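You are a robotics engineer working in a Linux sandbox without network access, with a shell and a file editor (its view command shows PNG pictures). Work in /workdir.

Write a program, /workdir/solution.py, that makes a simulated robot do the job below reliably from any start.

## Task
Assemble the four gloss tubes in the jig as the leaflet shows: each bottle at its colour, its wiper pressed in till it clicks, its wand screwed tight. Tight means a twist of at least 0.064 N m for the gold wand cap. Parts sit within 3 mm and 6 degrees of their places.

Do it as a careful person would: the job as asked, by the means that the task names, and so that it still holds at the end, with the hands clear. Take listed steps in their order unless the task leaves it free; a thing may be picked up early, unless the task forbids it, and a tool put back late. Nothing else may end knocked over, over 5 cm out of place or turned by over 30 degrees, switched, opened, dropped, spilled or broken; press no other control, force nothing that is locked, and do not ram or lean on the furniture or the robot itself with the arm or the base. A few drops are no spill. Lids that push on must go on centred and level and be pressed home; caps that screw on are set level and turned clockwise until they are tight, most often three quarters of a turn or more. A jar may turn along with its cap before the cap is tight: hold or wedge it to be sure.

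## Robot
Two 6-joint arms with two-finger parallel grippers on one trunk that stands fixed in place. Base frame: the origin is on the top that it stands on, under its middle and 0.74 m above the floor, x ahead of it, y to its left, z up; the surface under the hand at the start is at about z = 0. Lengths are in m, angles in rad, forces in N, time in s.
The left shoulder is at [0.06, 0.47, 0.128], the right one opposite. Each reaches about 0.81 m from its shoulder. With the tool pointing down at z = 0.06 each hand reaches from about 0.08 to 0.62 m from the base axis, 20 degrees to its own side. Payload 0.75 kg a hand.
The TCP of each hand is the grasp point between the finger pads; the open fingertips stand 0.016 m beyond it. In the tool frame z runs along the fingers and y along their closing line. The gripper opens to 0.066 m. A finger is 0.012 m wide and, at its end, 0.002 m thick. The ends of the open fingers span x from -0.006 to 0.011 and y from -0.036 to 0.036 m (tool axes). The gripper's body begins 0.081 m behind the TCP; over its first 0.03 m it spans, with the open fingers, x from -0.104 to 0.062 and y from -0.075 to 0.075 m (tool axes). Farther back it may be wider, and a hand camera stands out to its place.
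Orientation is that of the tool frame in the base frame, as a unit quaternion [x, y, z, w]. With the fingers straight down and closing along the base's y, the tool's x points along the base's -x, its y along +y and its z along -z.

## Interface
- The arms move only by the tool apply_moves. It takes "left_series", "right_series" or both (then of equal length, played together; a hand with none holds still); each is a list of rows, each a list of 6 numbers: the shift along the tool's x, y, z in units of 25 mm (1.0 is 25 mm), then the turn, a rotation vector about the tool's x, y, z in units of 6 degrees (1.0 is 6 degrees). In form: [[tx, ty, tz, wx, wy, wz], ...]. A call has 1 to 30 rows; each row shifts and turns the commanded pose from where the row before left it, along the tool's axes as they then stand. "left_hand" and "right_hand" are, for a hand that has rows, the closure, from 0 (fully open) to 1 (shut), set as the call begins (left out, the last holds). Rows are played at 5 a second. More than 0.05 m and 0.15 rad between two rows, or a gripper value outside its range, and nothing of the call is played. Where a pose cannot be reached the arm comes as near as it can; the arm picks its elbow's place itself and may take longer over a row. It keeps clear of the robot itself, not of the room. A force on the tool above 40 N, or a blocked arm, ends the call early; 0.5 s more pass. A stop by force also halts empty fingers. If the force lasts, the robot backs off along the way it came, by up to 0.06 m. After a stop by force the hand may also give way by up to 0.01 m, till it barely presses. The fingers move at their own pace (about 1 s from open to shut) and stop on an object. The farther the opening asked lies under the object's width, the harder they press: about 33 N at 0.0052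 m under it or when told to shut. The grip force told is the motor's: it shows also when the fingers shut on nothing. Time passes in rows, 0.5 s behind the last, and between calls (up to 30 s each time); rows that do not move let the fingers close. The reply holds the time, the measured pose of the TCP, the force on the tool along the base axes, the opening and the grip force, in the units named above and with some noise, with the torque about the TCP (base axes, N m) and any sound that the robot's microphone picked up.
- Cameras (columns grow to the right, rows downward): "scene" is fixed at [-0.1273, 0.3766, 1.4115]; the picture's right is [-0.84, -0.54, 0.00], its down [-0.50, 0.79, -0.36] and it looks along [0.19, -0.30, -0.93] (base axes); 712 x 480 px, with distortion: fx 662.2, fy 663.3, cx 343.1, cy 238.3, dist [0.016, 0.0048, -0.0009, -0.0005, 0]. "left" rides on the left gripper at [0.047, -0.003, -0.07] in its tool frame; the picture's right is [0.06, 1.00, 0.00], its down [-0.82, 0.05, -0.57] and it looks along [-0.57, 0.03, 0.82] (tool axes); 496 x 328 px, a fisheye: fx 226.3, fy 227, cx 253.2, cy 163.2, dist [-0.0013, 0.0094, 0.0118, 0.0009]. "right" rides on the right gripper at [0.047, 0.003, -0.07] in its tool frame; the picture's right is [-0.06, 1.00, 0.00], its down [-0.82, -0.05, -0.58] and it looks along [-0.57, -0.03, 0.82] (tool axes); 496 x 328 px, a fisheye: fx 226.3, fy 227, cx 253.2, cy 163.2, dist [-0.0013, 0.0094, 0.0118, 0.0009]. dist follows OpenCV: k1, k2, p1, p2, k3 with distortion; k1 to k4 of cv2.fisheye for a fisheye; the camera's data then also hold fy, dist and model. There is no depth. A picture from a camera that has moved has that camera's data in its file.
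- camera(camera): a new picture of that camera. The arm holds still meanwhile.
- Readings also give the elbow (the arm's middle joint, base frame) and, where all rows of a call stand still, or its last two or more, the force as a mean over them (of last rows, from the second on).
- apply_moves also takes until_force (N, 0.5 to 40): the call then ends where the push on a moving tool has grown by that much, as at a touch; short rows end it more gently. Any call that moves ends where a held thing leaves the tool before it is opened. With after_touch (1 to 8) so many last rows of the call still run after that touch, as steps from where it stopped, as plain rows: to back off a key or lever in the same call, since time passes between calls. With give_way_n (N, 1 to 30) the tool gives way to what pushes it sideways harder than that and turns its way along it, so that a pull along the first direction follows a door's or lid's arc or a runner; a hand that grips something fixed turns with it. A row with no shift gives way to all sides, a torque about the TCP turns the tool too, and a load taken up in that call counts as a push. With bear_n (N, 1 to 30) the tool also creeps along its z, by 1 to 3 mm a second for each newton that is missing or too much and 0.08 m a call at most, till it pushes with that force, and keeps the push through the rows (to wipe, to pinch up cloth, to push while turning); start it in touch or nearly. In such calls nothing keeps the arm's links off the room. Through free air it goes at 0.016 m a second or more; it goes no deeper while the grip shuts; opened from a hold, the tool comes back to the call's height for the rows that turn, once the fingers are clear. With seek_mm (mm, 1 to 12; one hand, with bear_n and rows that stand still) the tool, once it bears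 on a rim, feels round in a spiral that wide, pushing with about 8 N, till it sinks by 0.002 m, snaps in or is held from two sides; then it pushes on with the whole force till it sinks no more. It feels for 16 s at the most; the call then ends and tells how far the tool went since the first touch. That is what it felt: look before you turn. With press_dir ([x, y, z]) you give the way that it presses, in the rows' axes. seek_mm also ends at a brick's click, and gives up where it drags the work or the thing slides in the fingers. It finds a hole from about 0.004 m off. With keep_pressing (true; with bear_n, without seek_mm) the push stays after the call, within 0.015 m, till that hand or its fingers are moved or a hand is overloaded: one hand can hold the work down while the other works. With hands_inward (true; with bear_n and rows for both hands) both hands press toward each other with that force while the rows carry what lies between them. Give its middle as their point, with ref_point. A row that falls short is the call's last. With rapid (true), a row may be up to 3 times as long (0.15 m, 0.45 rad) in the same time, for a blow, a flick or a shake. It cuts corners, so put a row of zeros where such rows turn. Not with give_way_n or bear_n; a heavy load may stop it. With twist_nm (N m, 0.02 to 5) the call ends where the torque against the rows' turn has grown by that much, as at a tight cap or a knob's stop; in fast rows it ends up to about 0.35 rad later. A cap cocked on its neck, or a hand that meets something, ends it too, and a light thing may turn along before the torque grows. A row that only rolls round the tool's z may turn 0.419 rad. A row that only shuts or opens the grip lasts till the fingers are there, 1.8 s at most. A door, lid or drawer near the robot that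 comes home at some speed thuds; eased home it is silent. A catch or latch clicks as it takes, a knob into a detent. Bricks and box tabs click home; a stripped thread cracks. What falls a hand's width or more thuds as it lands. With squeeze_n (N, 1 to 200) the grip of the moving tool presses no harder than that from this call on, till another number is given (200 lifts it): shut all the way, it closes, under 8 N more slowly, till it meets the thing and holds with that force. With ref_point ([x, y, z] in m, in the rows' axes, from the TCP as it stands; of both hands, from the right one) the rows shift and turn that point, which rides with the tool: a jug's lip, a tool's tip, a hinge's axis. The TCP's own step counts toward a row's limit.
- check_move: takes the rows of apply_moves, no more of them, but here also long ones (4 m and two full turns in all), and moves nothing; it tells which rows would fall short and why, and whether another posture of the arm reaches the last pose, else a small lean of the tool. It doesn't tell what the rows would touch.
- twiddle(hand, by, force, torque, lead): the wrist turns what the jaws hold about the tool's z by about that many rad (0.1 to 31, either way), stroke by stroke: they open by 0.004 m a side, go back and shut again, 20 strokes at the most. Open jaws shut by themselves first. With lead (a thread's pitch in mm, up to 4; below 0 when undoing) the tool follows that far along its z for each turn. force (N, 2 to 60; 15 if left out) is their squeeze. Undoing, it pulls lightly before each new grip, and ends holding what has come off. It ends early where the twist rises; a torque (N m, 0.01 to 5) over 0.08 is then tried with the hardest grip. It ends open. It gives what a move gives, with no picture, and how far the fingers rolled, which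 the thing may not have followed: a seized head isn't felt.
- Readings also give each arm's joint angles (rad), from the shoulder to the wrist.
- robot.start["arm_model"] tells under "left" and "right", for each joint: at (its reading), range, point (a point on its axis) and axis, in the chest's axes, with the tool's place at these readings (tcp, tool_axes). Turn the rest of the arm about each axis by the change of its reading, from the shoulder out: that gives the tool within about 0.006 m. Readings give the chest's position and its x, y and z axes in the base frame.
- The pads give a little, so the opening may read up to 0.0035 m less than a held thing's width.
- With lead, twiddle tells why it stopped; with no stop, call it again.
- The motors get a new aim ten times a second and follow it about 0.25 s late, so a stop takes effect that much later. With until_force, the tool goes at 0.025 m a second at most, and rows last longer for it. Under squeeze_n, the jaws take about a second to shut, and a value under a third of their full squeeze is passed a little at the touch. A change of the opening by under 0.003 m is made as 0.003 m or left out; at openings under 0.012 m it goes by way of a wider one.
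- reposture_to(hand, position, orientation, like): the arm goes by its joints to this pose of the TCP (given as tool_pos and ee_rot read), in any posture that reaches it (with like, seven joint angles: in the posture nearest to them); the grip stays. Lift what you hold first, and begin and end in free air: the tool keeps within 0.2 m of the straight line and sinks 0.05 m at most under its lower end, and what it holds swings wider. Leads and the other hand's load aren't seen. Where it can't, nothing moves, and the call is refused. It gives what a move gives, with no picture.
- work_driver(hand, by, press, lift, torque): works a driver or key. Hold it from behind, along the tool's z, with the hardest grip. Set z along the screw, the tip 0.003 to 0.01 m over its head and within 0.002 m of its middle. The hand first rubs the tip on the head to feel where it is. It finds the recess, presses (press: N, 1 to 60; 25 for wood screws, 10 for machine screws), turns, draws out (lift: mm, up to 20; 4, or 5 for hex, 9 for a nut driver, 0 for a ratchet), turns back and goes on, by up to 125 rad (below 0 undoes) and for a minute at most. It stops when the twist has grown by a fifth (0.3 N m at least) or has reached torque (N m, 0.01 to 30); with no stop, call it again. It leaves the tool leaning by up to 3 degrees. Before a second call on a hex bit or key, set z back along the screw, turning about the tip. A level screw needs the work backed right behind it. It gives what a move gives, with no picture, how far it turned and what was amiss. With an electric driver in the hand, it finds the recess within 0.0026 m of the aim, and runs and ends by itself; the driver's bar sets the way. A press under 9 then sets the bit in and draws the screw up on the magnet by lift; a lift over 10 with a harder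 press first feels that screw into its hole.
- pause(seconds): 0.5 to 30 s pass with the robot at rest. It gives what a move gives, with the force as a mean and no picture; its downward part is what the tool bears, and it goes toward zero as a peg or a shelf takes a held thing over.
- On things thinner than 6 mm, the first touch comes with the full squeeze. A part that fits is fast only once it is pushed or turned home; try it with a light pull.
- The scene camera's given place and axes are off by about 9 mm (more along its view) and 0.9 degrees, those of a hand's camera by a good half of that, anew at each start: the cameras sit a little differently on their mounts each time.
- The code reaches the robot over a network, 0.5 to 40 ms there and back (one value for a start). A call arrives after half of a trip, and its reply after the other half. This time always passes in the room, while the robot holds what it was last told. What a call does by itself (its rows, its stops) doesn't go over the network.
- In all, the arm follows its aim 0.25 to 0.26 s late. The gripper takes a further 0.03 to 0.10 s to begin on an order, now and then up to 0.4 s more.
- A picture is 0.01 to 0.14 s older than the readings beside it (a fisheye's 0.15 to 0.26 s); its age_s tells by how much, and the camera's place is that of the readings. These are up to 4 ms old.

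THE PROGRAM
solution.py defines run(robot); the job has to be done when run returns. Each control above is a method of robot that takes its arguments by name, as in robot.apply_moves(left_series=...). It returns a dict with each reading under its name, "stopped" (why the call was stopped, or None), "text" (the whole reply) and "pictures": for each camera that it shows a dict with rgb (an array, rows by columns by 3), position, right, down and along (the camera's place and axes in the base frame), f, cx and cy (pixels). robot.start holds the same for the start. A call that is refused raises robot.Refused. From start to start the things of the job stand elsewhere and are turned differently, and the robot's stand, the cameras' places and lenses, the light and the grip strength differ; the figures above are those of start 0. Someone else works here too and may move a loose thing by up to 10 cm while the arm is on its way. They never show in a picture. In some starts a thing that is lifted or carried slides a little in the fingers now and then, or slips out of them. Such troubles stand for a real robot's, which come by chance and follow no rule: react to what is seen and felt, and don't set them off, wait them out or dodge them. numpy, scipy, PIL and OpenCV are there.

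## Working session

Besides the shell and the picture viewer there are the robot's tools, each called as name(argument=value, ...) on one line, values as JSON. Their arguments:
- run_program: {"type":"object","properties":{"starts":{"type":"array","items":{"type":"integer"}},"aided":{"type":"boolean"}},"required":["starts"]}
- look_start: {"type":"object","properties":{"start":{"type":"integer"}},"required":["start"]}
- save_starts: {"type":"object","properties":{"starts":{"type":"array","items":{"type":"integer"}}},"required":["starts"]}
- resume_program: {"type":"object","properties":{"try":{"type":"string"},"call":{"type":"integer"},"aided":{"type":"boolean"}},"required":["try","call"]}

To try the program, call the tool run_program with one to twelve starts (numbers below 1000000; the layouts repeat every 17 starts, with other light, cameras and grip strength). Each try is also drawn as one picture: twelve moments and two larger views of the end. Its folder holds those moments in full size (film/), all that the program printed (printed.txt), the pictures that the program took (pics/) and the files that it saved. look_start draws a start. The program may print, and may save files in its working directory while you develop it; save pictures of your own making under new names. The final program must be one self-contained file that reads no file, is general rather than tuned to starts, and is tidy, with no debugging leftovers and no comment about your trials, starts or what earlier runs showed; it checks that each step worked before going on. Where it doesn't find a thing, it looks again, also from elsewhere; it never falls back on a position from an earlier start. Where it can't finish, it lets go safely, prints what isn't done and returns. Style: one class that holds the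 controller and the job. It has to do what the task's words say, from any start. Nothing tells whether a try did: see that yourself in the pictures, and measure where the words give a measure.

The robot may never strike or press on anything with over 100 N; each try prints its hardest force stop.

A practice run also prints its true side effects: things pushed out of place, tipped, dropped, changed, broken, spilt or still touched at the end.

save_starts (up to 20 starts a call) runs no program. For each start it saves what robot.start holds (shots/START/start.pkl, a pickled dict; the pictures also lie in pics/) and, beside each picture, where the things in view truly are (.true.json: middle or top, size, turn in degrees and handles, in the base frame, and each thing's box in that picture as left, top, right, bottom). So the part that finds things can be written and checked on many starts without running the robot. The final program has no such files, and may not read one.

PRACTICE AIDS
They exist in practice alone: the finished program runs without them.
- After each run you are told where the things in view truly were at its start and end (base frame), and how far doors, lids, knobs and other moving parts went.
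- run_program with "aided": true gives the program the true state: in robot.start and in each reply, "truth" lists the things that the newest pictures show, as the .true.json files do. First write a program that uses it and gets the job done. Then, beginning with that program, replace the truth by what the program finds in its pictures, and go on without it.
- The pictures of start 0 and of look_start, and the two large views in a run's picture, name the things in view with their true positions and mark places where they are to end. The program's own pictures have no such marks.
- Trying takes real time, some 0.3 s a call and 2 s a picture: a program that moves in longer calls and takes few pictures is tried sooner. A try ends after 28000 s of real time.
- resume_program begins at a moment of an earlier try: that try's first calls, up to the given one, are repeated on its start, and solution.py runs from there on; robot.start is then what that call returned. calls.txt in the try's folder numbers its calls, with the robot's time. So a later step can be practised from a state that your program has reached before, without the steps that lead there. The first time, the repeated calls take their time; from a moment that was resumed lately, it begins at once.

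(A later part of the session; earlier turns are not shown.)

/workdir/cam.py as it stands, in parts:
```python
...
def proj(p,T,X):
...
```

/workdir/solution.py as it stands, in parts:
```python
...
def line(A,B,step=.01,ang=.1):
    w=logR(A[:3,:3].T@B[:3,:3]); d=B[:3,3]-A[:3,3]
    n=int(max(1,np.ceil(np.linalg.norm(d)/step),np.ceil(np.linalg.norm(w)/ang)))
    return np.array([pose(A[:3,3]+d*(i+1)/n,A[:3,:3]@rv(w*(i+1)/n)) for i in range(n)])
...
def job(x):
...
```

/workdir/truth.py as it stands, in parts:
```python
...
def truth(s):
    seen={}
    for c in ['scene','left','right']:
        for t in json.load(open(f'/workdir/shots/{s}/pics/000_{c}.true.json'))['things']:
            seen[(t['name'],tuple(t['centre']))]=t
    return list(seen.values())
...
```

```bash
cd /workdir
mkdir -p src; cat > src/00_head.py <<'E'
"""Assembles four lip-gloss tubes in a jig: bottles, then wipers, then wands.

Lengths are in metres and angles in radians. A pose is a 4 x 4 matrix in the base frame.
A part's z axis points the way that is up in the finished tube.
"""
import itertools
from types import SimpleNamespace as Record

import cv2
import numpy as np
from numpy.linalg import inv, norm
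from scipy.optimize import least_squares
from scipy.spatial.transform import Rotation

MM = 0.001
DEG = np.pi / 180
UP = np.array([0.0, 0.0, 1.0])
X, Y, Z = 0, 1, 2

E
cat > src/10_geom.py <<'E'

# ---------------------------------------------------------------- geometry (all of it takes batches)

def unit(v):
    return v / (norm(v, axis=-1, keepdims=True) + 1e-12)


def turn(axis, angle):
    """Rotation about a coordinate axis."""
    angle = np.asarray(angle, float)
    i, j = (axis + 1) % 3, (axis + 2) % 3
    R = np.zeros(angle.shape + (3, 3))
    R[..., axis, axis] = 1
    R[..., i, i] = R[..., j, j] = np.cos(angle)
    R[..., j, i], R[..., i, j] = np.sin(angle), -np.sin(angle)
    return R


def rot(vector):
    return Rotation.from_rotvec(vector).as_matrix()


def rotvec(R):
    return Rotation.from_matrix(R).as_rotvec()


def pose(position=(0, 0, 0), R=np.eye(3)):
    position = np.asarray(position, float)
    T = np.zeros(np.broadcast_shapes(position.shape[:-1], R.shape[:-2]) + (4, 4))
    T[..., :3, :3], T[..., :3, 3], T[..., 3, 3] = R, position, 1
    return T


def place(T, points):
    """Points given in the frame T, in the frame that T is given in."""
    return np.asarray(points, float) @ np.swapaxes(T[..., :3, :3], -1, -2) + T[..., None, :3, 3]


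def spot(T, point):
    return place(T, [point])[..., 0, :]


def raised(T, height):
    return pose(T[..., :3, 3] + np.multiply.outer(height, UP), T[..., :3, :3])


def between(A, B, step=10 * MM):
    """Poses on the straight way from A (left out) to B."""
    shift, twist = B[:3, 3] - A[:3, 3], rotvec(A[:3, :3].T @ B[:3, :3])
    count = int(max(norm(shift) / step, norm(twist) / 0.1)) + 1
    share = np.arange(1, count + 1)[:, None] / count
    return pose(A[:3, 3] + share * shift, A[:3, :3] @ rot(share * twist))


def grid(*axes):
    return np.array(list(itertools.product(*axes)), float)


def box(x, y, z, R=np.eye(3)):
    """A box from its three ranges in millimetres: its pose and its half sizes."""
    low, high = np.array([x, y, z], float).T * MM
    return pose(R @ (low + high) / 2, R), (high - low) / 2


def box_distance(points, frame, half):
    outside = np.abs((points - frame[:3, 3]) @ frame[:3, :3]) - half
    return norm(np.maximum(outside, 0), axis=-1) + np.minimum(outside.max(-1), 0)


# ---------------------------------------------------------------- the arms

SIDE = {"left": 1, "right": -1}
OTHER = {"left": "right", "right": "left"}
SHOULDER = {hand: np.array([0.06, 0.47 * side, 0.128]) for hand, side in SIDE.items()}
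UPPER_ARM, FOREARM, HAND, ELBOW_BEND = np.hypot(0.3, 0.06), 0.3, 0.2, np.arctan2(0.06, 0.3)
FLANGE_TO_TOOL = turn(Y, np.pi / 2)
TOOL_DOWN = turn(Y, np.pi)
JOINT_LOW = np.array([-2.8, -1.6, 0.5, -2.85, 0.35, -2.9])  # off the stops and the singular postures
JOINT_HIGH = np.array([2.8, 1.1, 2.85, 2.85, 2.08, 2.9])
FULL_OPENING = 66 * MM
PAD = np.array([3.5, 0, 16]) * MM  # the middle of the fingertips' ends, in the tool frame
CAMERA_MOUNT = {"left": pose([0.0475, -0.0029, -0.0703], rot([-0.48971, -0.46059, 1.45974])),
                "right": pose([0.0475, 0.0029, -0.0703], rot([-0.46884, -0.4975, 1.57463]))}
# A finger's cross sections in mm: z, the range of x, the range of y beyond half the opening.
FINGER = np.array([[16, -1.5, 8.4, 0, 2], [9, -4, 10, 0.7, 5], [0, -7.5, 11.5, 1.6, 8.6], [-12, -12, 14, 2.8, 13.7],
                   [-26, -17, 19, 4.2, 19.5], [-42, -23, 24, 5.8, 26], [-62, -25, 25, 3, 32]])
# The rest of the hand as balls in mm: x, y, z, radius.
HAND_BALLS = np.array([[0, y, -90, 27] for y in (-52, -26, 0, 26, 52)]
                      + [[50, 0, -78, 17], [35, 0, -102, 24], [-45, 0, -110, 26], [0, 0, -128, 42],
                         [0, 0, -165, 40], [0, 0, -200, 40], [-80, 0, -102, 32]]) * MM


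def skeleton(hand, q):
    """Tool pose, elbow and wrist at the joint angles q."""
    side, q = -SIDE[hand], np.asarray(q, float)
    waist = turn(Z, side * q[..., 0])
    forearm = waist @ turn(Y, q[..., 1] + q[..., 2] - np.pi / 2)
    elbow = SHOULDER[hand] + UPPER_ARM * (waist @ turn(Y, q[..., 1] + ELBOW_BEND - np.pi / 2))[..., 0]
    wrist = elbow + FOREARM * forearm[..., 0]
    R = forearm @ turn(X, side * q[..., 3]) @ turn(Y, q[..., 4]) @ turn(X, side * q[..., 5]) @ FLANGE_TO_TOOL
    return pose(wrist + HAND * R[..., 2], R), elbow, wrist


def forward(hand, q):
    return skeleton(hand, q)[0]


def inverse(hand, T):
    """Joint angles for a tool pose; out of reach they show a straight elbow."""
    side = -SIDE[hand]
    x, y, z = np.moveaxis(T[..., :3, 3] - HAND * T[..., :3, 2] - SHOULDER[hand], -1, 0)
    cosine = (x * x + y * y + z * z - UPPER_ARM ** 2 - FOREARM ** 2) / (2 * UPPER_ARM * FOREARM)
    bend, waist = np.arccos(np.clip(cosine, -1, 1)), np.arctan2(y, x)
    shoulder = (np.pi / 2 - ELBOW_BEND - np.arctan2(z, np.hypot(x, y))
                - np.arctan2(FOREARM * np.sin(bend), UPPER_ARM + FOREARM * np.cos(bend)))
    elbow = bend + ELBOW_BEND
    forearm = turn(Z, waist) @ turn(Y, shoulder + elbow - np.pi / 2)
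    W = np.swapaxes(forearm, -1, -2) @ T[..., :3, :3] @ FLANGE_TO_TOOL.T
    return np.stack([side * waist, shoulder, elbow, side * np.arctan2(W[..., 1, 0], -W[..., 2, 0]),
                     np.arccos(np.clip(W[..., 0, 0], -1, 1)), side * np.arctan2(W[..., 0, 1], W[..., 0, 2])], -1)


def joint_room(q):
    return np.minimum(q - JOINT_LOW, JOINT_HIGH - q).min(-1)


def finger_corners(opening):
    """The corners of both fingers' cross sections in the tool frame, by finger and section."""
    one = np.array([grid(s[1:3], s[3:5], s[:1]) for s in FINGER]) * MM + [0, opening / 2, 0]
    return np.array([one * [1, -1, 1], one])


def arm_balls(hand, q, opening, load=np.zeros((0, 4))):
    """Centres and radii of balls that cover a load (given in the tool frame), the fingers, the hand and the arm."""
    T, elbow, wrist = skeleton(hand, q)
    corners = finger_corners(opening)
    fingers = np.vstack([corners.reshape(-1, 3), corners[:, :, 1::2].mean(2).reshape(-1, 3),
                         corners[:, :, 0::2].mean(2).reshape(-1, 3)])
    balls = np.vstack([load, np.c_[fingers, np.zeros(len(fingers))], HAND_BALLS])
    links = [elbow + share * (wrist - elbow) for share in np.linspace(0, 0.85, 7)]
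    links += [elbow + share * (SHOULDER[hand] - elbow) for share in (0.15, 0.3, 0.45)]
    centres = np.concatenate([place(T, balls[:, :3]), np.stack(links, -2)], -2)
    return centres, np.r_[balls[:, 3], np.full(len(links), 35 * MM)]


def self_clearance(hand, q):
    """Room between the forearm and the block that stands out from the back of the hand."""
    T, elbow, wrist = skeleton(hand, q)
    block, along = spot(T, HAND_BALLS[-1, :3]) - wrist, unit(elbow - wrist)
    nearest = along * np.maximum(np.sum(block * along, -1, keepdims=True), 0)
    return norm(block - nearest, axis=-1) - 55 * MM


def shoulder_load(hand, q):
    """Rough gravity torque on the shoulder, which its friction grows with."""
    T, elbow, wrist = skeleton(hand, q)
    reach = norm((np.array([wrist, spot(T, [0, 0, -0.1])]) - SHOULDER[hand])[:, :2], axis=1)
    return 2.3 * np.sin(q[1] + ELBOW_BEND) + reach @ [4.6, 7.1]

E
cat > src/50_motion.py <<'E'

class Setback(Exception):
    """A step did not work; the job looks again and tries anew."""


class GlossTubeJob:
    def __init__(self, robot):
        self.robot = robot
        self.reading = robot.start
        self.random = np.random.default_rng(0)
        self.things = {}  # name -> Record(kind, pose)
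        self.views = []
        self.sounds = []
        self.arms = {hand: self.new_arm(hand) for hand in SIDE}

    # ------------------------------------------------------------ controller

    def new_arm(self, hand):
        """What is known of an arm: its calibration, its joints' friction, and the pose that it is aimed at."""
        aim, q = self.read_pose(hand), self.joints(hand)
        if aim[2, 2] < -np.cos(2 * DEG):  # an arm that is aimed straight down sags at its shoulder
            q[1] = np.pi - q[2] - q[4]
            aim = forward(hand, q)
        return Record(offset=np.zeros(6), mount=CAMERA_MOUNT[hand], aim=aim, way=np.zeros(6), bias=np.zeros(6),
                      play=np.array([2.5, 9, 5, 2.5, 2.5, 3]) * 1e-3, opening=FULL_OPENING, held=None)

    def read_pose(self, hand):
        return pose(self.reading[hand + "_tool_pos"], Rotation.from_quat(self.reading[hand + "_ee_rot"]).as_matrix())

    def joints(self, hand):
        return inverse(hand, self.read_pose(hand))

    def tool(self, hand):
        """Where the tool truly is."""
        return forward(hand, self.joints(hand) + self.arms[hand].offset)

    def posture(self, hand, T):
        """What the joints read when the tool truly is at T."""
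        return inverse(hand, T) - self.arms[hand].offset

    def play(self, hand, aims, **options):
        """Sends aims as rows. Tells whether all of them were played."""
        arm = self.arms[hand]
        for first in range(0, len(aims), 30):
            chain = np.array([arm.aim, *aims[first:first + 30]])
            steps = inv(chain[:-1]) @ chain[1:]
            rows = np.c_[steps[:, :3, 3] / (25 * MM), rotvec(steps[:, :3, :3]) / (6 * DEG)]
            self.reading = self.robot.apply_moves(**{hand + "_series": rows.tolist()}, **options)
            self.sounds += [line for line in self.reading["text"].splitlines() if line.startswith("heard")]
            arm.aim = chain[-1]
            if self.reading["stopped"] or "out of reach" in self.reading["text"]:
                arm.aim, arm.way = self.read_pose(hand), np.zeros(6)
                return False
        return True

    def drive(self, hand, commands, **options):
        """Takes the aim through joint commands, in rows as long as they may be."""
        aims, last = [], inverse(hand, self.arms[hand].aim)
        for command in commands:
            for count in itertools.count(1):
                chain = forward(hand, np.linspace(last, command, count + 1))
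                steps = inv(chain[:-1]) @ chain[1:]
                if norm(steps[:, :3, 3], axis=1).max() < 0.045 and norm(rotvec(steps[:, :3, :3]), axis=1).max() < 0.147:
                    break
            aims.extend(chain[1:])
            last = command
        return self.play(hand, aims, **options)

    def lag(self, hand, q):
        """How far a command must lead each joint for the joint to reach q, going its present way."""
        arm = self.arms[hand]
        lead = arm.bias + arm.play * arm.way
        lead[1] += shoulder_load(hand, q) * (0.0014 * arm.way[1] - 0.0012) + 0.002
        return lead

    def follow(self, hand, postures, learn=True, **options):
        """Leads the joints through postures against their friction; free moves teach it more of that friction."""
        arm = self.arms[hand]
        begin = last = self.joints(hand)
        commands = []
        for q in postures:
            moving = np.abs(q - last) > 0.0025
            arm.way = np.where(moving, np.sign(q - last), arm.way)
            last = np.where(moving, q, last)
            commands.append(q + self.lag(hand, q))
        done = self.drive(hand, commands, **options)
        if done and learn:
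            miss = np.clip(postures[-1] - self.joints(hand), -0.01, 0.01) * (np.abs(postures[-1] - begin) > 0.005)
            arm.bias += 0.3 * miss
            arm.play = np.maximum(arm.play + 0.1 * miss * arm.way, 0.001)
        return done

    def glide(self, hand, T, step=15 * MM, **options):
        """Moves the tool straight to T."""
        postures = self.posture(hand, between(self.tool(hand), T, step))
        if joint_room(postures).min() < -0.13:
            raise Setback("a straight move is out of reach")
        return self.follow(hand, postures, **options)

    def miss(self, hand, T, point=PAD):
        """Shift of a point of the tool, and turn, that are still to go to T."""
        now = self.tool(hand)
        return np.r_[spot(T, point) - spot(now, point), rotvec(T[:3, :3] @ now[:3, :3].T)]

    def settle(self, hand, T, point=PAD, slack=(0.7 * MM, 1.2 * MM), tries=4):
        """Brings a point of the tool to its place at T, moving as few joints as will do."""
        arm = self.arms[hand]
        slack = np.array([slack[0], slack[0], slack[1], DEG, DEG, DEG])
        for _ in range(tries):
            error = self.miss(hand, T, point) / slack
            if np.abs(error).max() < 1:
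                return
            q, now = self.joints(hand), self.tool(hand)
            near = forward(hand, q + arm.offset + 1e-4 * np.eye(6))
            J = (np.c_[spot(near, point) - spot(now, point), rotvec(near[:, :3, :3] @ now[:3, :3].T)] / slack).T / 1e-4
            subsets = J * grid(*[(0, 1)] * 6)[1:, None, :]
            across = np.swapaxes(subsets, 1, 2)
            steps = (inv(across @ subsets + 400 * np.eye(6)) @ across) @ error
            doubt = np.where(np.sign(steps) == arm.way, 0.001, 0.002)
            step = steps[np.argmin(np.sum((steps @ J.T - error) ** 2, 1) + np.sum((subsets * doubt[:, None]) ** 2, (1, 2)))]
            turning = (step != 0) & (np.sign(step) != arm.way)
            arm.way = np.where(turning, np.sign(step), arm.way)
            self.drive(hand, [np.where(turning, q + self.lag(hand, q), inverse(hand, arm.aim)) + step])

    def fingers(self, hand, opening, **options):
        """Opens or shuts the fingers on the spot, and tells the opening that they come to."""
        arm = self.arms[hand]
        self.play(hand, [arm.aim], **{hand + "_hand": 1 - opening / FULL_OPENING}, **options)
        arm.opening = self.reading[hand + "_grip_width"]
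        return arm.opening

    # ------------------------------------------------------------ planning

    def obstacles(self, ignore=()):
        boxes = list(FIXTURES) + ([] if "leaflet" in self.things else UNSEEN)
        for name, thing in self.things.items():
            if name not in ignore:
                boxes += [(thing.pose @ frame, half) for frame, half in SOLIDS[thing.kind]]
        return boxes

    def clearance(self, hand, q, opening, load=NO_LOAD, ignore=(), floor=0.0):
        """How near the arm and its load come to anything, at each of the postures q."""
        q = q + self.arms[hand].offset
        centres, radii = arm_balls(hand, q, opening, load)
        room = np.minimum((centres[..., 2] - radii).min(-1) - floor, self_clearance(hand, q) + 20 * MM)
        low, high = centres.min((0, 1)) - 0.1, centres.max((0, 1)) + 0.1
        for frame, half in self.obstacles(ignore):
            if box_distance(frame[:3, 3], pose((low + high) / 2), (high - low) / 2) < norm(half):
                room = np.minimum(room, (box_distance(centres, frame, half) - radii).min(-1))
        other = OTHER[hand]
        for centre, radius in zip(*[a[-22::2] for a in arm_balls(other, self.joints(other), FULL_OPENING)]):
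            room = np.minimum(room, (norm(centres[:, -22:] - centre, axis=-1) - radii[-22:]).min(-1) - radius - 0.04)
        return room

    def load(self, hand):
        held = self.arms[hand].held
        return NO_LOAD if held is None else load_balls(held.kind, held.grip)

    def route(self, hand, goal, opening):
        """Postures by which the arm gets to a goal posture, well clear of everything."""
        begin, load = self.joints(hand), self.load(hand)
        ends = np.minimum(self.clearance(hand, np.array([begin, goal]), opening, load) - 2 * MM, 30 * MM)
        lift = np.array([0, -1, 0.3, 0, 0.3, 0])
        routes = [[begin, goal]]
        for amount in (0.1, 0.2, 0.35, 0.5):
            routes += [[begin, (begin + goal) / 2 + amount * lift, goal], [begin, begin + amount * lift, goal],
                       [begin, goal + amount * lift, goal], [begin, begin + amount * lift, goal + amount * lift, goal]]
        for _ in range(150):
            amounts = self.random.uniform(0.1, 0.6, 2)
            middle = (begin + goal) / 2 + self.random.normal(0, 0.45, 6) + amounts.mean() * lift
            routes.append([begin, begin + amounts[0] * lift / 2, middle, goal + amounts[1] * lift / 2, goal])
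        for corners in routes:
            corners = [begin, *(np.clip(q, JOINT_LOW, JOINT_HIGH) for q in corners[1:-1]), goal]
            path = np.vstack([np.linspace(a, b, int(np.abs(b - a).max() / 0.04) + 2) for a, b in zip(corners, corners[1:])])
            gone = np.abs(path[:, None] - [begin, goal]).max(-1)
            needed = np.minimum((ends + 0.06 * np.maximum(gone - 0.03, 0)).min(1), 30 * MM)
            if np.all(self.clearance(hand, path, opening, load) >= needed):
                return corners[1:]
        raise Setback("no free way for the %s arm" % hand)

    def travel(self, hand, goal, opening=None):
        """Goes to a posture through free air, easing in; empty fingers may change their opening on the way."""
        arm, options = self.arms[hand], {}
        if opening is not None:
            options[hand + "_hand"] = 1 - opening / FULL_OPENING
        corners = [self.joints(hand)] + self.route(hand, goal, max(arm.opening, opening or 0))
        left = np.abs(goal - corners[-2]).max()
        easing = [goal + (corners[-2] - goal) * rest / left for rest in (0.05, 0.012) if left > 1.3 * rest]
        done = self.follow(hand, corners[1:-1] + easing + [goal], **options)
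        arm.opening = self.reading[hand + "_grip_width"] if opening is None else opening
        if not done:
            raise Setback("the %s arm was stopped on its way" % hand)

    def park(self, hand):
        goal = inverse(hand, pose([0.27, 0.36 * SIDE[hand], 0.24], turn(Z, -0.5 * SIDE[hand]) @ TOOL_DOWN))
        if np.abs(goal - self.joints(hand)).max() > 0.1:
            self.travel(hand, goal)

    def viewpoint(self, hand, target, distance, slant=0.0, bearing=0.0, heading=None):
        """A free posture from which the camera sees a point from about this distance, slant and bearing."""
        outward = np.arctan2(*(np.asarray(target) - SHOULDER[hand])[1::-1])
        headings = outward + np.arange(-120, 121, 30) * DEG if heading is None else heading + np.arange(-30, 31, 15) * DEG
        yaw, lean_x, lean_y, scale = grid(headings, *[np.arange(-45, 46, 15) * DEG] * 2, (1, 0.8, 1.25)).T
        lean = rot(np.c_[lean_x, lean_y, 0 * yaw]) @ rot(slant * np.array([-np.sin(bearing), np.cos(bearing), 0]))
        R = lean @ turn(Z, yaw) @ turn(Y, 12 * DEG) @ TOOL_DOWN  # puts the point above the fingers in the picture
        eyes = target + lean[:, :, 2] * distance * scale[:, None]
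        q = self.posture(hand, pose(eyes - R @ self.arms[hand].mount[:3, 3], R))
        cost = (4 * np.hypot(lean_x, lean_y) + 3 * np.abs(np.log(scale)) + 0.4 * np.abs(q - self.joints(hand)).max(1)
                + (0.3 if heading is None else 1.5) * np.abs(yaw - np.mean(headings)))
        order = [i for i in np.argsort(cost) if joint_room(q[i]) > 0][:200]
        if order:
            free = self.clearance(hand, q[order], FULL_OPENING, self.load(hand)) > 25 * MM
            if free.any():
                return q[order[np.argmax(free)]]
        return None

E
cat > src/20_world.py <<'E'

# ---------------------------------------------------------------- the things (sizes in mm)

COLOURS = ("purple", "orange", "red", "pink")
POCKETS = {colour: np.array([8, y, 10]) * MM for colour, y in zip(COLOURS, (-87, -29, 29, 87))}  # floors, jig frame
SOLIDS = {"jig": [box((-33, 33), (-120, 120), (0, 34))]}
FIXTURES = [box((-250, 45), (-45, 45), (0, 800))] + [box((-45, 150), (y - 100, y + 100), (0, 25)) for y in (-470, 470)] \
    + [box((-5, 125), (y - 65, y + 65), (0, 110)) for y in (-470, 470)]  # the mast and the arms' feet
UNSEEN = [box((-300, 800), (-700, 700), (0, 105)), box((400, 800), (-250, 350), (0, 200)),
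          box((440, 800), (-250, 350), (0, 270))]  # where things may be before they have been seen
NO_LOAD = np.zeros((0, 4))

E
cat > dev.py <<'E'


# ---- development harness (not part of the final program)
import pickle, time, traceback
class Recorder:
    def __init__(s,robot):
        s._r=robot; s.start=robot.start; s.Refused=robot.Refused; s.log=[('start',{},robot.start,None)]; s.truth=robot.start.get('truth'); s.job=None
    def __getattr__(s,name):
        def call(**kw):
            r=getattr(s._r,name)(**kw)
            if 'truth' in r and r['truth']: s.truth=r['truth']
            s.log.append((name,kw,r,None))
            if name!='camera':
                extra=[l for l in r['text'].split('\n') if not l.startswith(('t:','left_','right_','chest','stops so')) and 'allow a turn' not in l]
                if r.get('stopped') or extra: s.note('#',len(s.log)-1,r['stopped'],extra)
            return r
        return call
    def note(s,*a):
        with open('dev.txt','a') as f: print(*a,file=f)
def run(robot):
    np.set_printoptions(precision=1,suppress=True,linewidth=200)
    rec=Recorder(robot); job=GlossTubeJob(rec); rec.job=job
    try: main(job,rec)
    finally: pickle.dump(rec.log,open('log.pkl','wb'))
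E
cat > build.sh <<'E'
#!/bin/bash
cd /workdir; cat src/*.py > core.py
if [ -n "$1" ]; then cat core.py dev.py "$@" > solution.py; else cp core.py solution.py; fi
E
chmod +x build.sh
cat > fake.py <<'E'
import pickle, numpy as np, core
from core import *
class Fake:
    "kinematic stand-in: the tool goes where it is told"
    class Refused(Exception): pass
    def __init__(s,n):
        s.start=pickle.load(open(f'/workdir/shots/{n}/start.pkl','rb')); s.r=dict(s.start); s.t=0; s.rows=0; s.calls=0
        s.T={h:pose(s.r[h+'_tool_pos'],Rotation.from_quat(s.r[h+'_ee_rot']).as_matrix()) for h in SIDE}; s.trace=[]
    def apply_moves(s,**kw):
        for h in SIDE:
            if h+'_series' in kw:
                for r in np.array(kw[h+'_series']):
                    s.T[h]=s.T[h]@pose(r[:3]*.025,rot(r[3:]*6*DEG)); s.t+=.2; s.trace.append((h,inverse(h,s.T[h])))
                s.r[h+'_tool_pos']=s.T[h][:3,3].copy(); s.r[h+'_ee_rot']=Rotation.from_matrix(s.T[h][:3,:3]).as_quat()
            if h+'_hand' in kw: s.r[h+'_grip_width']=.066*(1-kw[h+'_hand'])
        s.t+=.5; s.calls+=1; s.r.update(t=s.t,text='',stopped=None); return dict(s.r)
E
cat > s1.py <<'E'
SURVEY=[(0.27,0.42),(0.42,0.33),(0.25,0.27),(0.0,0.30),(0.12,0.19),(0.22,0.09),(0.42,0.16),(0.36,0.03)]
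JIGVIEWS=[(0.24,0,0,0,0),(0.17,0.04,25,0,0),(0.17,0.04,25,180,-20),(0.2,0.03,30,90,90),(0.18,0.03,15,180,170)]
def main(job,rec):
    J=[t for t in rec.truth if 'jig' in t['name']]; J=np.array(J[0]['centre']) if J else np.array([.24,.05,.017]); J[2]=.034
    def pic(h):
        if hasattr(rec,'camera'): rec.camera(camera=h)
        else: rec.seen.append((h,job.tool(h)))
    for h in sorted(SIDE,key=lambda h:-abs(job.tool(h)[1,3])): job.park(h)
    if hasattr(rec,'camera'): rec.camera(camera='scene')
    for h in('right','left'):
        s=SIDE[h]
        for x,y in SURVEY:
            q=job.viewpoint(h,np.array([x,y*s,0]),.29)
            if q is None: print('none',h,x,y); continue
            job.travel(h,q); pic(h)
        for d,dy,sl,be,he in JIGVIEWS:
            q=job.viewpoint(h,J+[0,dy*s,0],d+.03,sl*DEG,be*DEG*s,-he*DEG*s)
            if q is None: print('none',h,d,sl,be,he); continue
            job.travel(h,q); pic(h)
        job.park(h)
E
./build.sh; cat > t2.py <<'E'
from fake import *
import time,cam,truth
exec(open('s1.py').read())
np.set_printoptions(precision=2,suppress=True,linewidth=200)
for n in range(17):
    f=Fake(n); f.truth=truth.truth(n); f.seen=[]; job=GlossTubeJob(f); t=time.time(); main(job,f); print(n,'%.0f s'%f.t,f.calls,'cpu %.1f'%(time.time()-t))
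    if n==1:
        for h,T in f.seen: print(h,T[:3,3],T[:3,2],inverse(h,T))
        G=np.stack(np.meshgrid(np.arange(.6,-.15,-.004),np.arange(.6,-.6,-.004),[0],indexing='ij'),-1)[:,:,0]; cnt=0
        for h,T in f.seen:
            p=f.start['pictures'][h]; C=T@CAMERA_MOUNT[h]; uv=cam.proj(p,C,G); m=np.zeros((328,496),'u1'); cv2.circle(m,(253,163),245,1,-1)
            for F in finger_corners(.066): cv2.fillConvexPoly(m,cv2.convexHull(cam.proj(p,CAMERA_MOUNT[h],F.reshape(-1,3)).astype('i4')),0)
            d=norm(G-C[:3,3],axis=-1); cnt=cnt+cv2.remap(m,uv.astype('f4'),None,0)*(d<.42)*(C[2,3]/d>.7)
        im=cv2.applyColorMap(np.clip(cnt*50,0,255).astype('u1'),cv2.COLORMAP_JET)
        for k in range(17):
            for t in truth.truth(k):
                if any(w in t['name'] for w in('gloss bottle','wiper','wand cap')): cv2.circle(im,(int((.6-t['centre'][1])/.004),int((.6-t['centre'][0])/.004)),1,(255,255,255),-1)
        cv2.imwrite('viz/a.png',cv2.resize(im,None,fx=3,fy=3,interpolation=0))
E
python t2.py
```

```text
0 77 s 30 cpu 2.8
1 78 s 30 cpu 2.8
right [ 0.3  -0.42  0.21] [-0.22 -0.06 -0.97] [ 0.23 -0.21  1.88 -0.01  1.69 -0.  ]
right [ 0.44 -0.35  0.21] [-0.18  0.12 -0.98] [0.22 0.24 1.34 0.16 1.7  0.91]
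right [ 0.28 -0.26  0.21] [-0.2  -0.07 -0.98] [ 0.7  -0.05  1.71  0.08  1.68  0.4 ]
right [-0.01 -0.27  0.21] [ 0.06 -0.19 -0.98] [ 1.89 -0.36  2.    0.    1.7  -0.03]
right [ 0.13 -0.16  0.21] [-0.05 -0.21 -0.98] [ 1.35  0.01  1.64 -0.    1.71 -0.01]
right [ 0.24 -0.06  0.21] [-0.08 -0.2  -0.98] [ 1.16  0.47  0.98 -0.    1.91 -0.01]
right [ 0.37 -0.14  0.29] [ 0.11 -0.12 -0.99] [ 0.88  0.4   0.81 -0.18  1.95  0.13]
right [ 0.33 -0.02  0.21] [ 0.2  -0.02 -0.98] [ 1.11  0.56  0.85 -0.19  1.67 -1.99]
right [0.25 0.02 0.23] [ 0.05  0.27 -0.96] [1.18 0.4  1.04 0.06 1.43 1.15]
right [0.28 0.01 0.15] [-0.1   0.1  -0.99] [1.09 0.63 0.88 0.13 1.59 1.61]
right [0.24 0.02 0.15] [ 0.23  0.07 -0.97] [ 1.29  0.5   1.13 -0.21  1.39  1.65]
right [ 0.27 -0.01  0.18] [-0.    0.31 -0.95] [ 1.09  0.34  1.3   0.15  1.23 -0.52]
right [0.21 0.06 0.15] [ 0.43 -0.09 -0.9 ] [ 1.46  0.77  0.7  -0.46  1.7  -1.29]
left [0.3  0.41 0.21] [-0.22  0.06 -0.97] [ 0.23 -0.21  1.88 -0.01  1.69 -0.01]
left [0.38 0.32 0.28] [ 0.06  0.09 -0.99] [ 0.5  -0.02  1.43 -0.11  1.72  0.13]
left [0.27 0.25 0.21] [-0.14  0.14 -0.98] [ 0.8  -0.04  1.68  0.    1.7  -0.01]
left [-0.01  0.27  0.21] [ 0.06  0.2  -0.98] [ 1.88 -0.35  2.    0.01  1.7  -0.03]
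left [0.13 0.16 0.21] [-0.05  0.22 -0.97] [ 1.34  0.02  1.64  0.    1.71 -0.01]
left [0.24 0.06 0.2 ] [-0.09  0.21 -0.97] [ 1.16  0.48  0.98 -0.    1.91 -0.01]
left [0.37 0.14 0.29] [ 0.11  0.13 -0.99] [ 0.88  0.41  0.81 -0.18  1.95  0.13]
left [0.33 0.02 0.2 ] [ 0.2   0.03 -0.98] [ 1.11  0.56  0.84 -0.19  1.67 -2.  ]
left [0.3  0.07 0.22] [-0.21  0.06 -0.98] [0.97 0.55 0.8  0.15 1.95 0.76]
left [0.28 0.12 0.21] [-0.11 -0.01 -0.99] [0.96 0.24 1.31 0.1  1.65 0.96]
left [0.24 0.13 0.16] [ 0.24 -0.08 -0.97] [ 1.18  0.01  1.81 -0.21  1.16  1.58]
left [0.27 0.15 0.18] [ 0.   -0.31 -0.95] [ 0.88 -0.07  1.84  0.22  1.13 -0.76]
left [0.2  0.1  0.15] [ 0.45 -0.01 -0.89] [ 1.43  0.08  1.81 -0.49  1.21 -1.64]
2 78 s 30 cpu 2.7
3 78 s 30 cpu 2.7
4 78 s 30 cpu 2.3
5 75 s 30 cpu 2.2
6 78 s 30 cpu 2.3
7 77 s 30 cpu 2.4
8 78 s 30 cpu 2.3
9 77 s 30 cpu 2.3
10 77 s 30 cpu 2.3
11 77 s 30 cpu 2.2
12 76 s 30 cpu 2.5
13 75 s 30 cpu 2.2
14 77 s 30 cpu 2.3
15 74 s 30 cpu 2.5
16 78 s 30 cpu 2.9
```

View /workdir/viz/a.png

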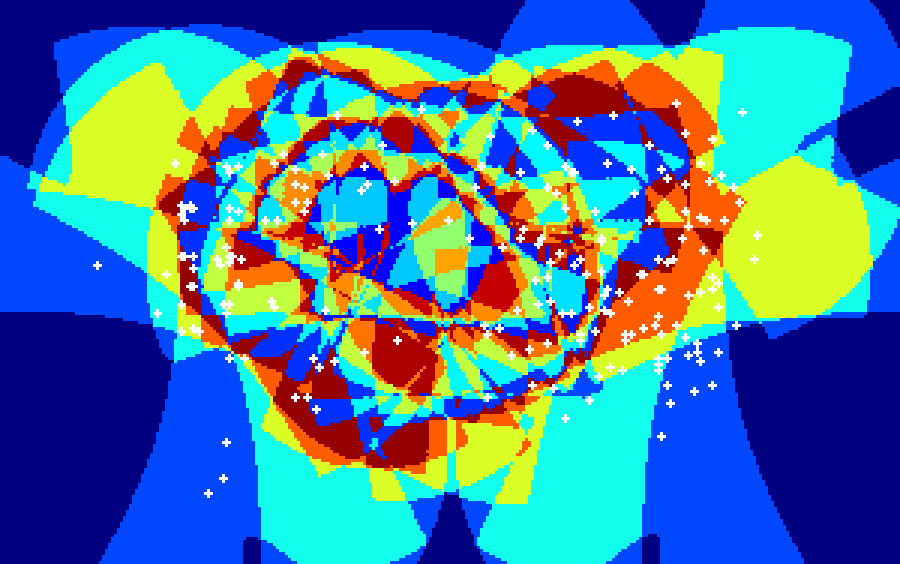

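```bash
cd /workdir; sed -i 's/^SURVEY=.*/SURVEY=[(0.36,0.44),(0.22,0.47),(0.14,0.37),(0.0,0.36),(0.10,0.24),(0.30,0.29),(0.41,0.21),(0.22,0.12)]/' s1.py; sed -i 's/cnt\*50/cnt.astype(int)*40/' t2.py; python t2.py | grep -c none; ./build.sh s1.py
```

```text
0
```

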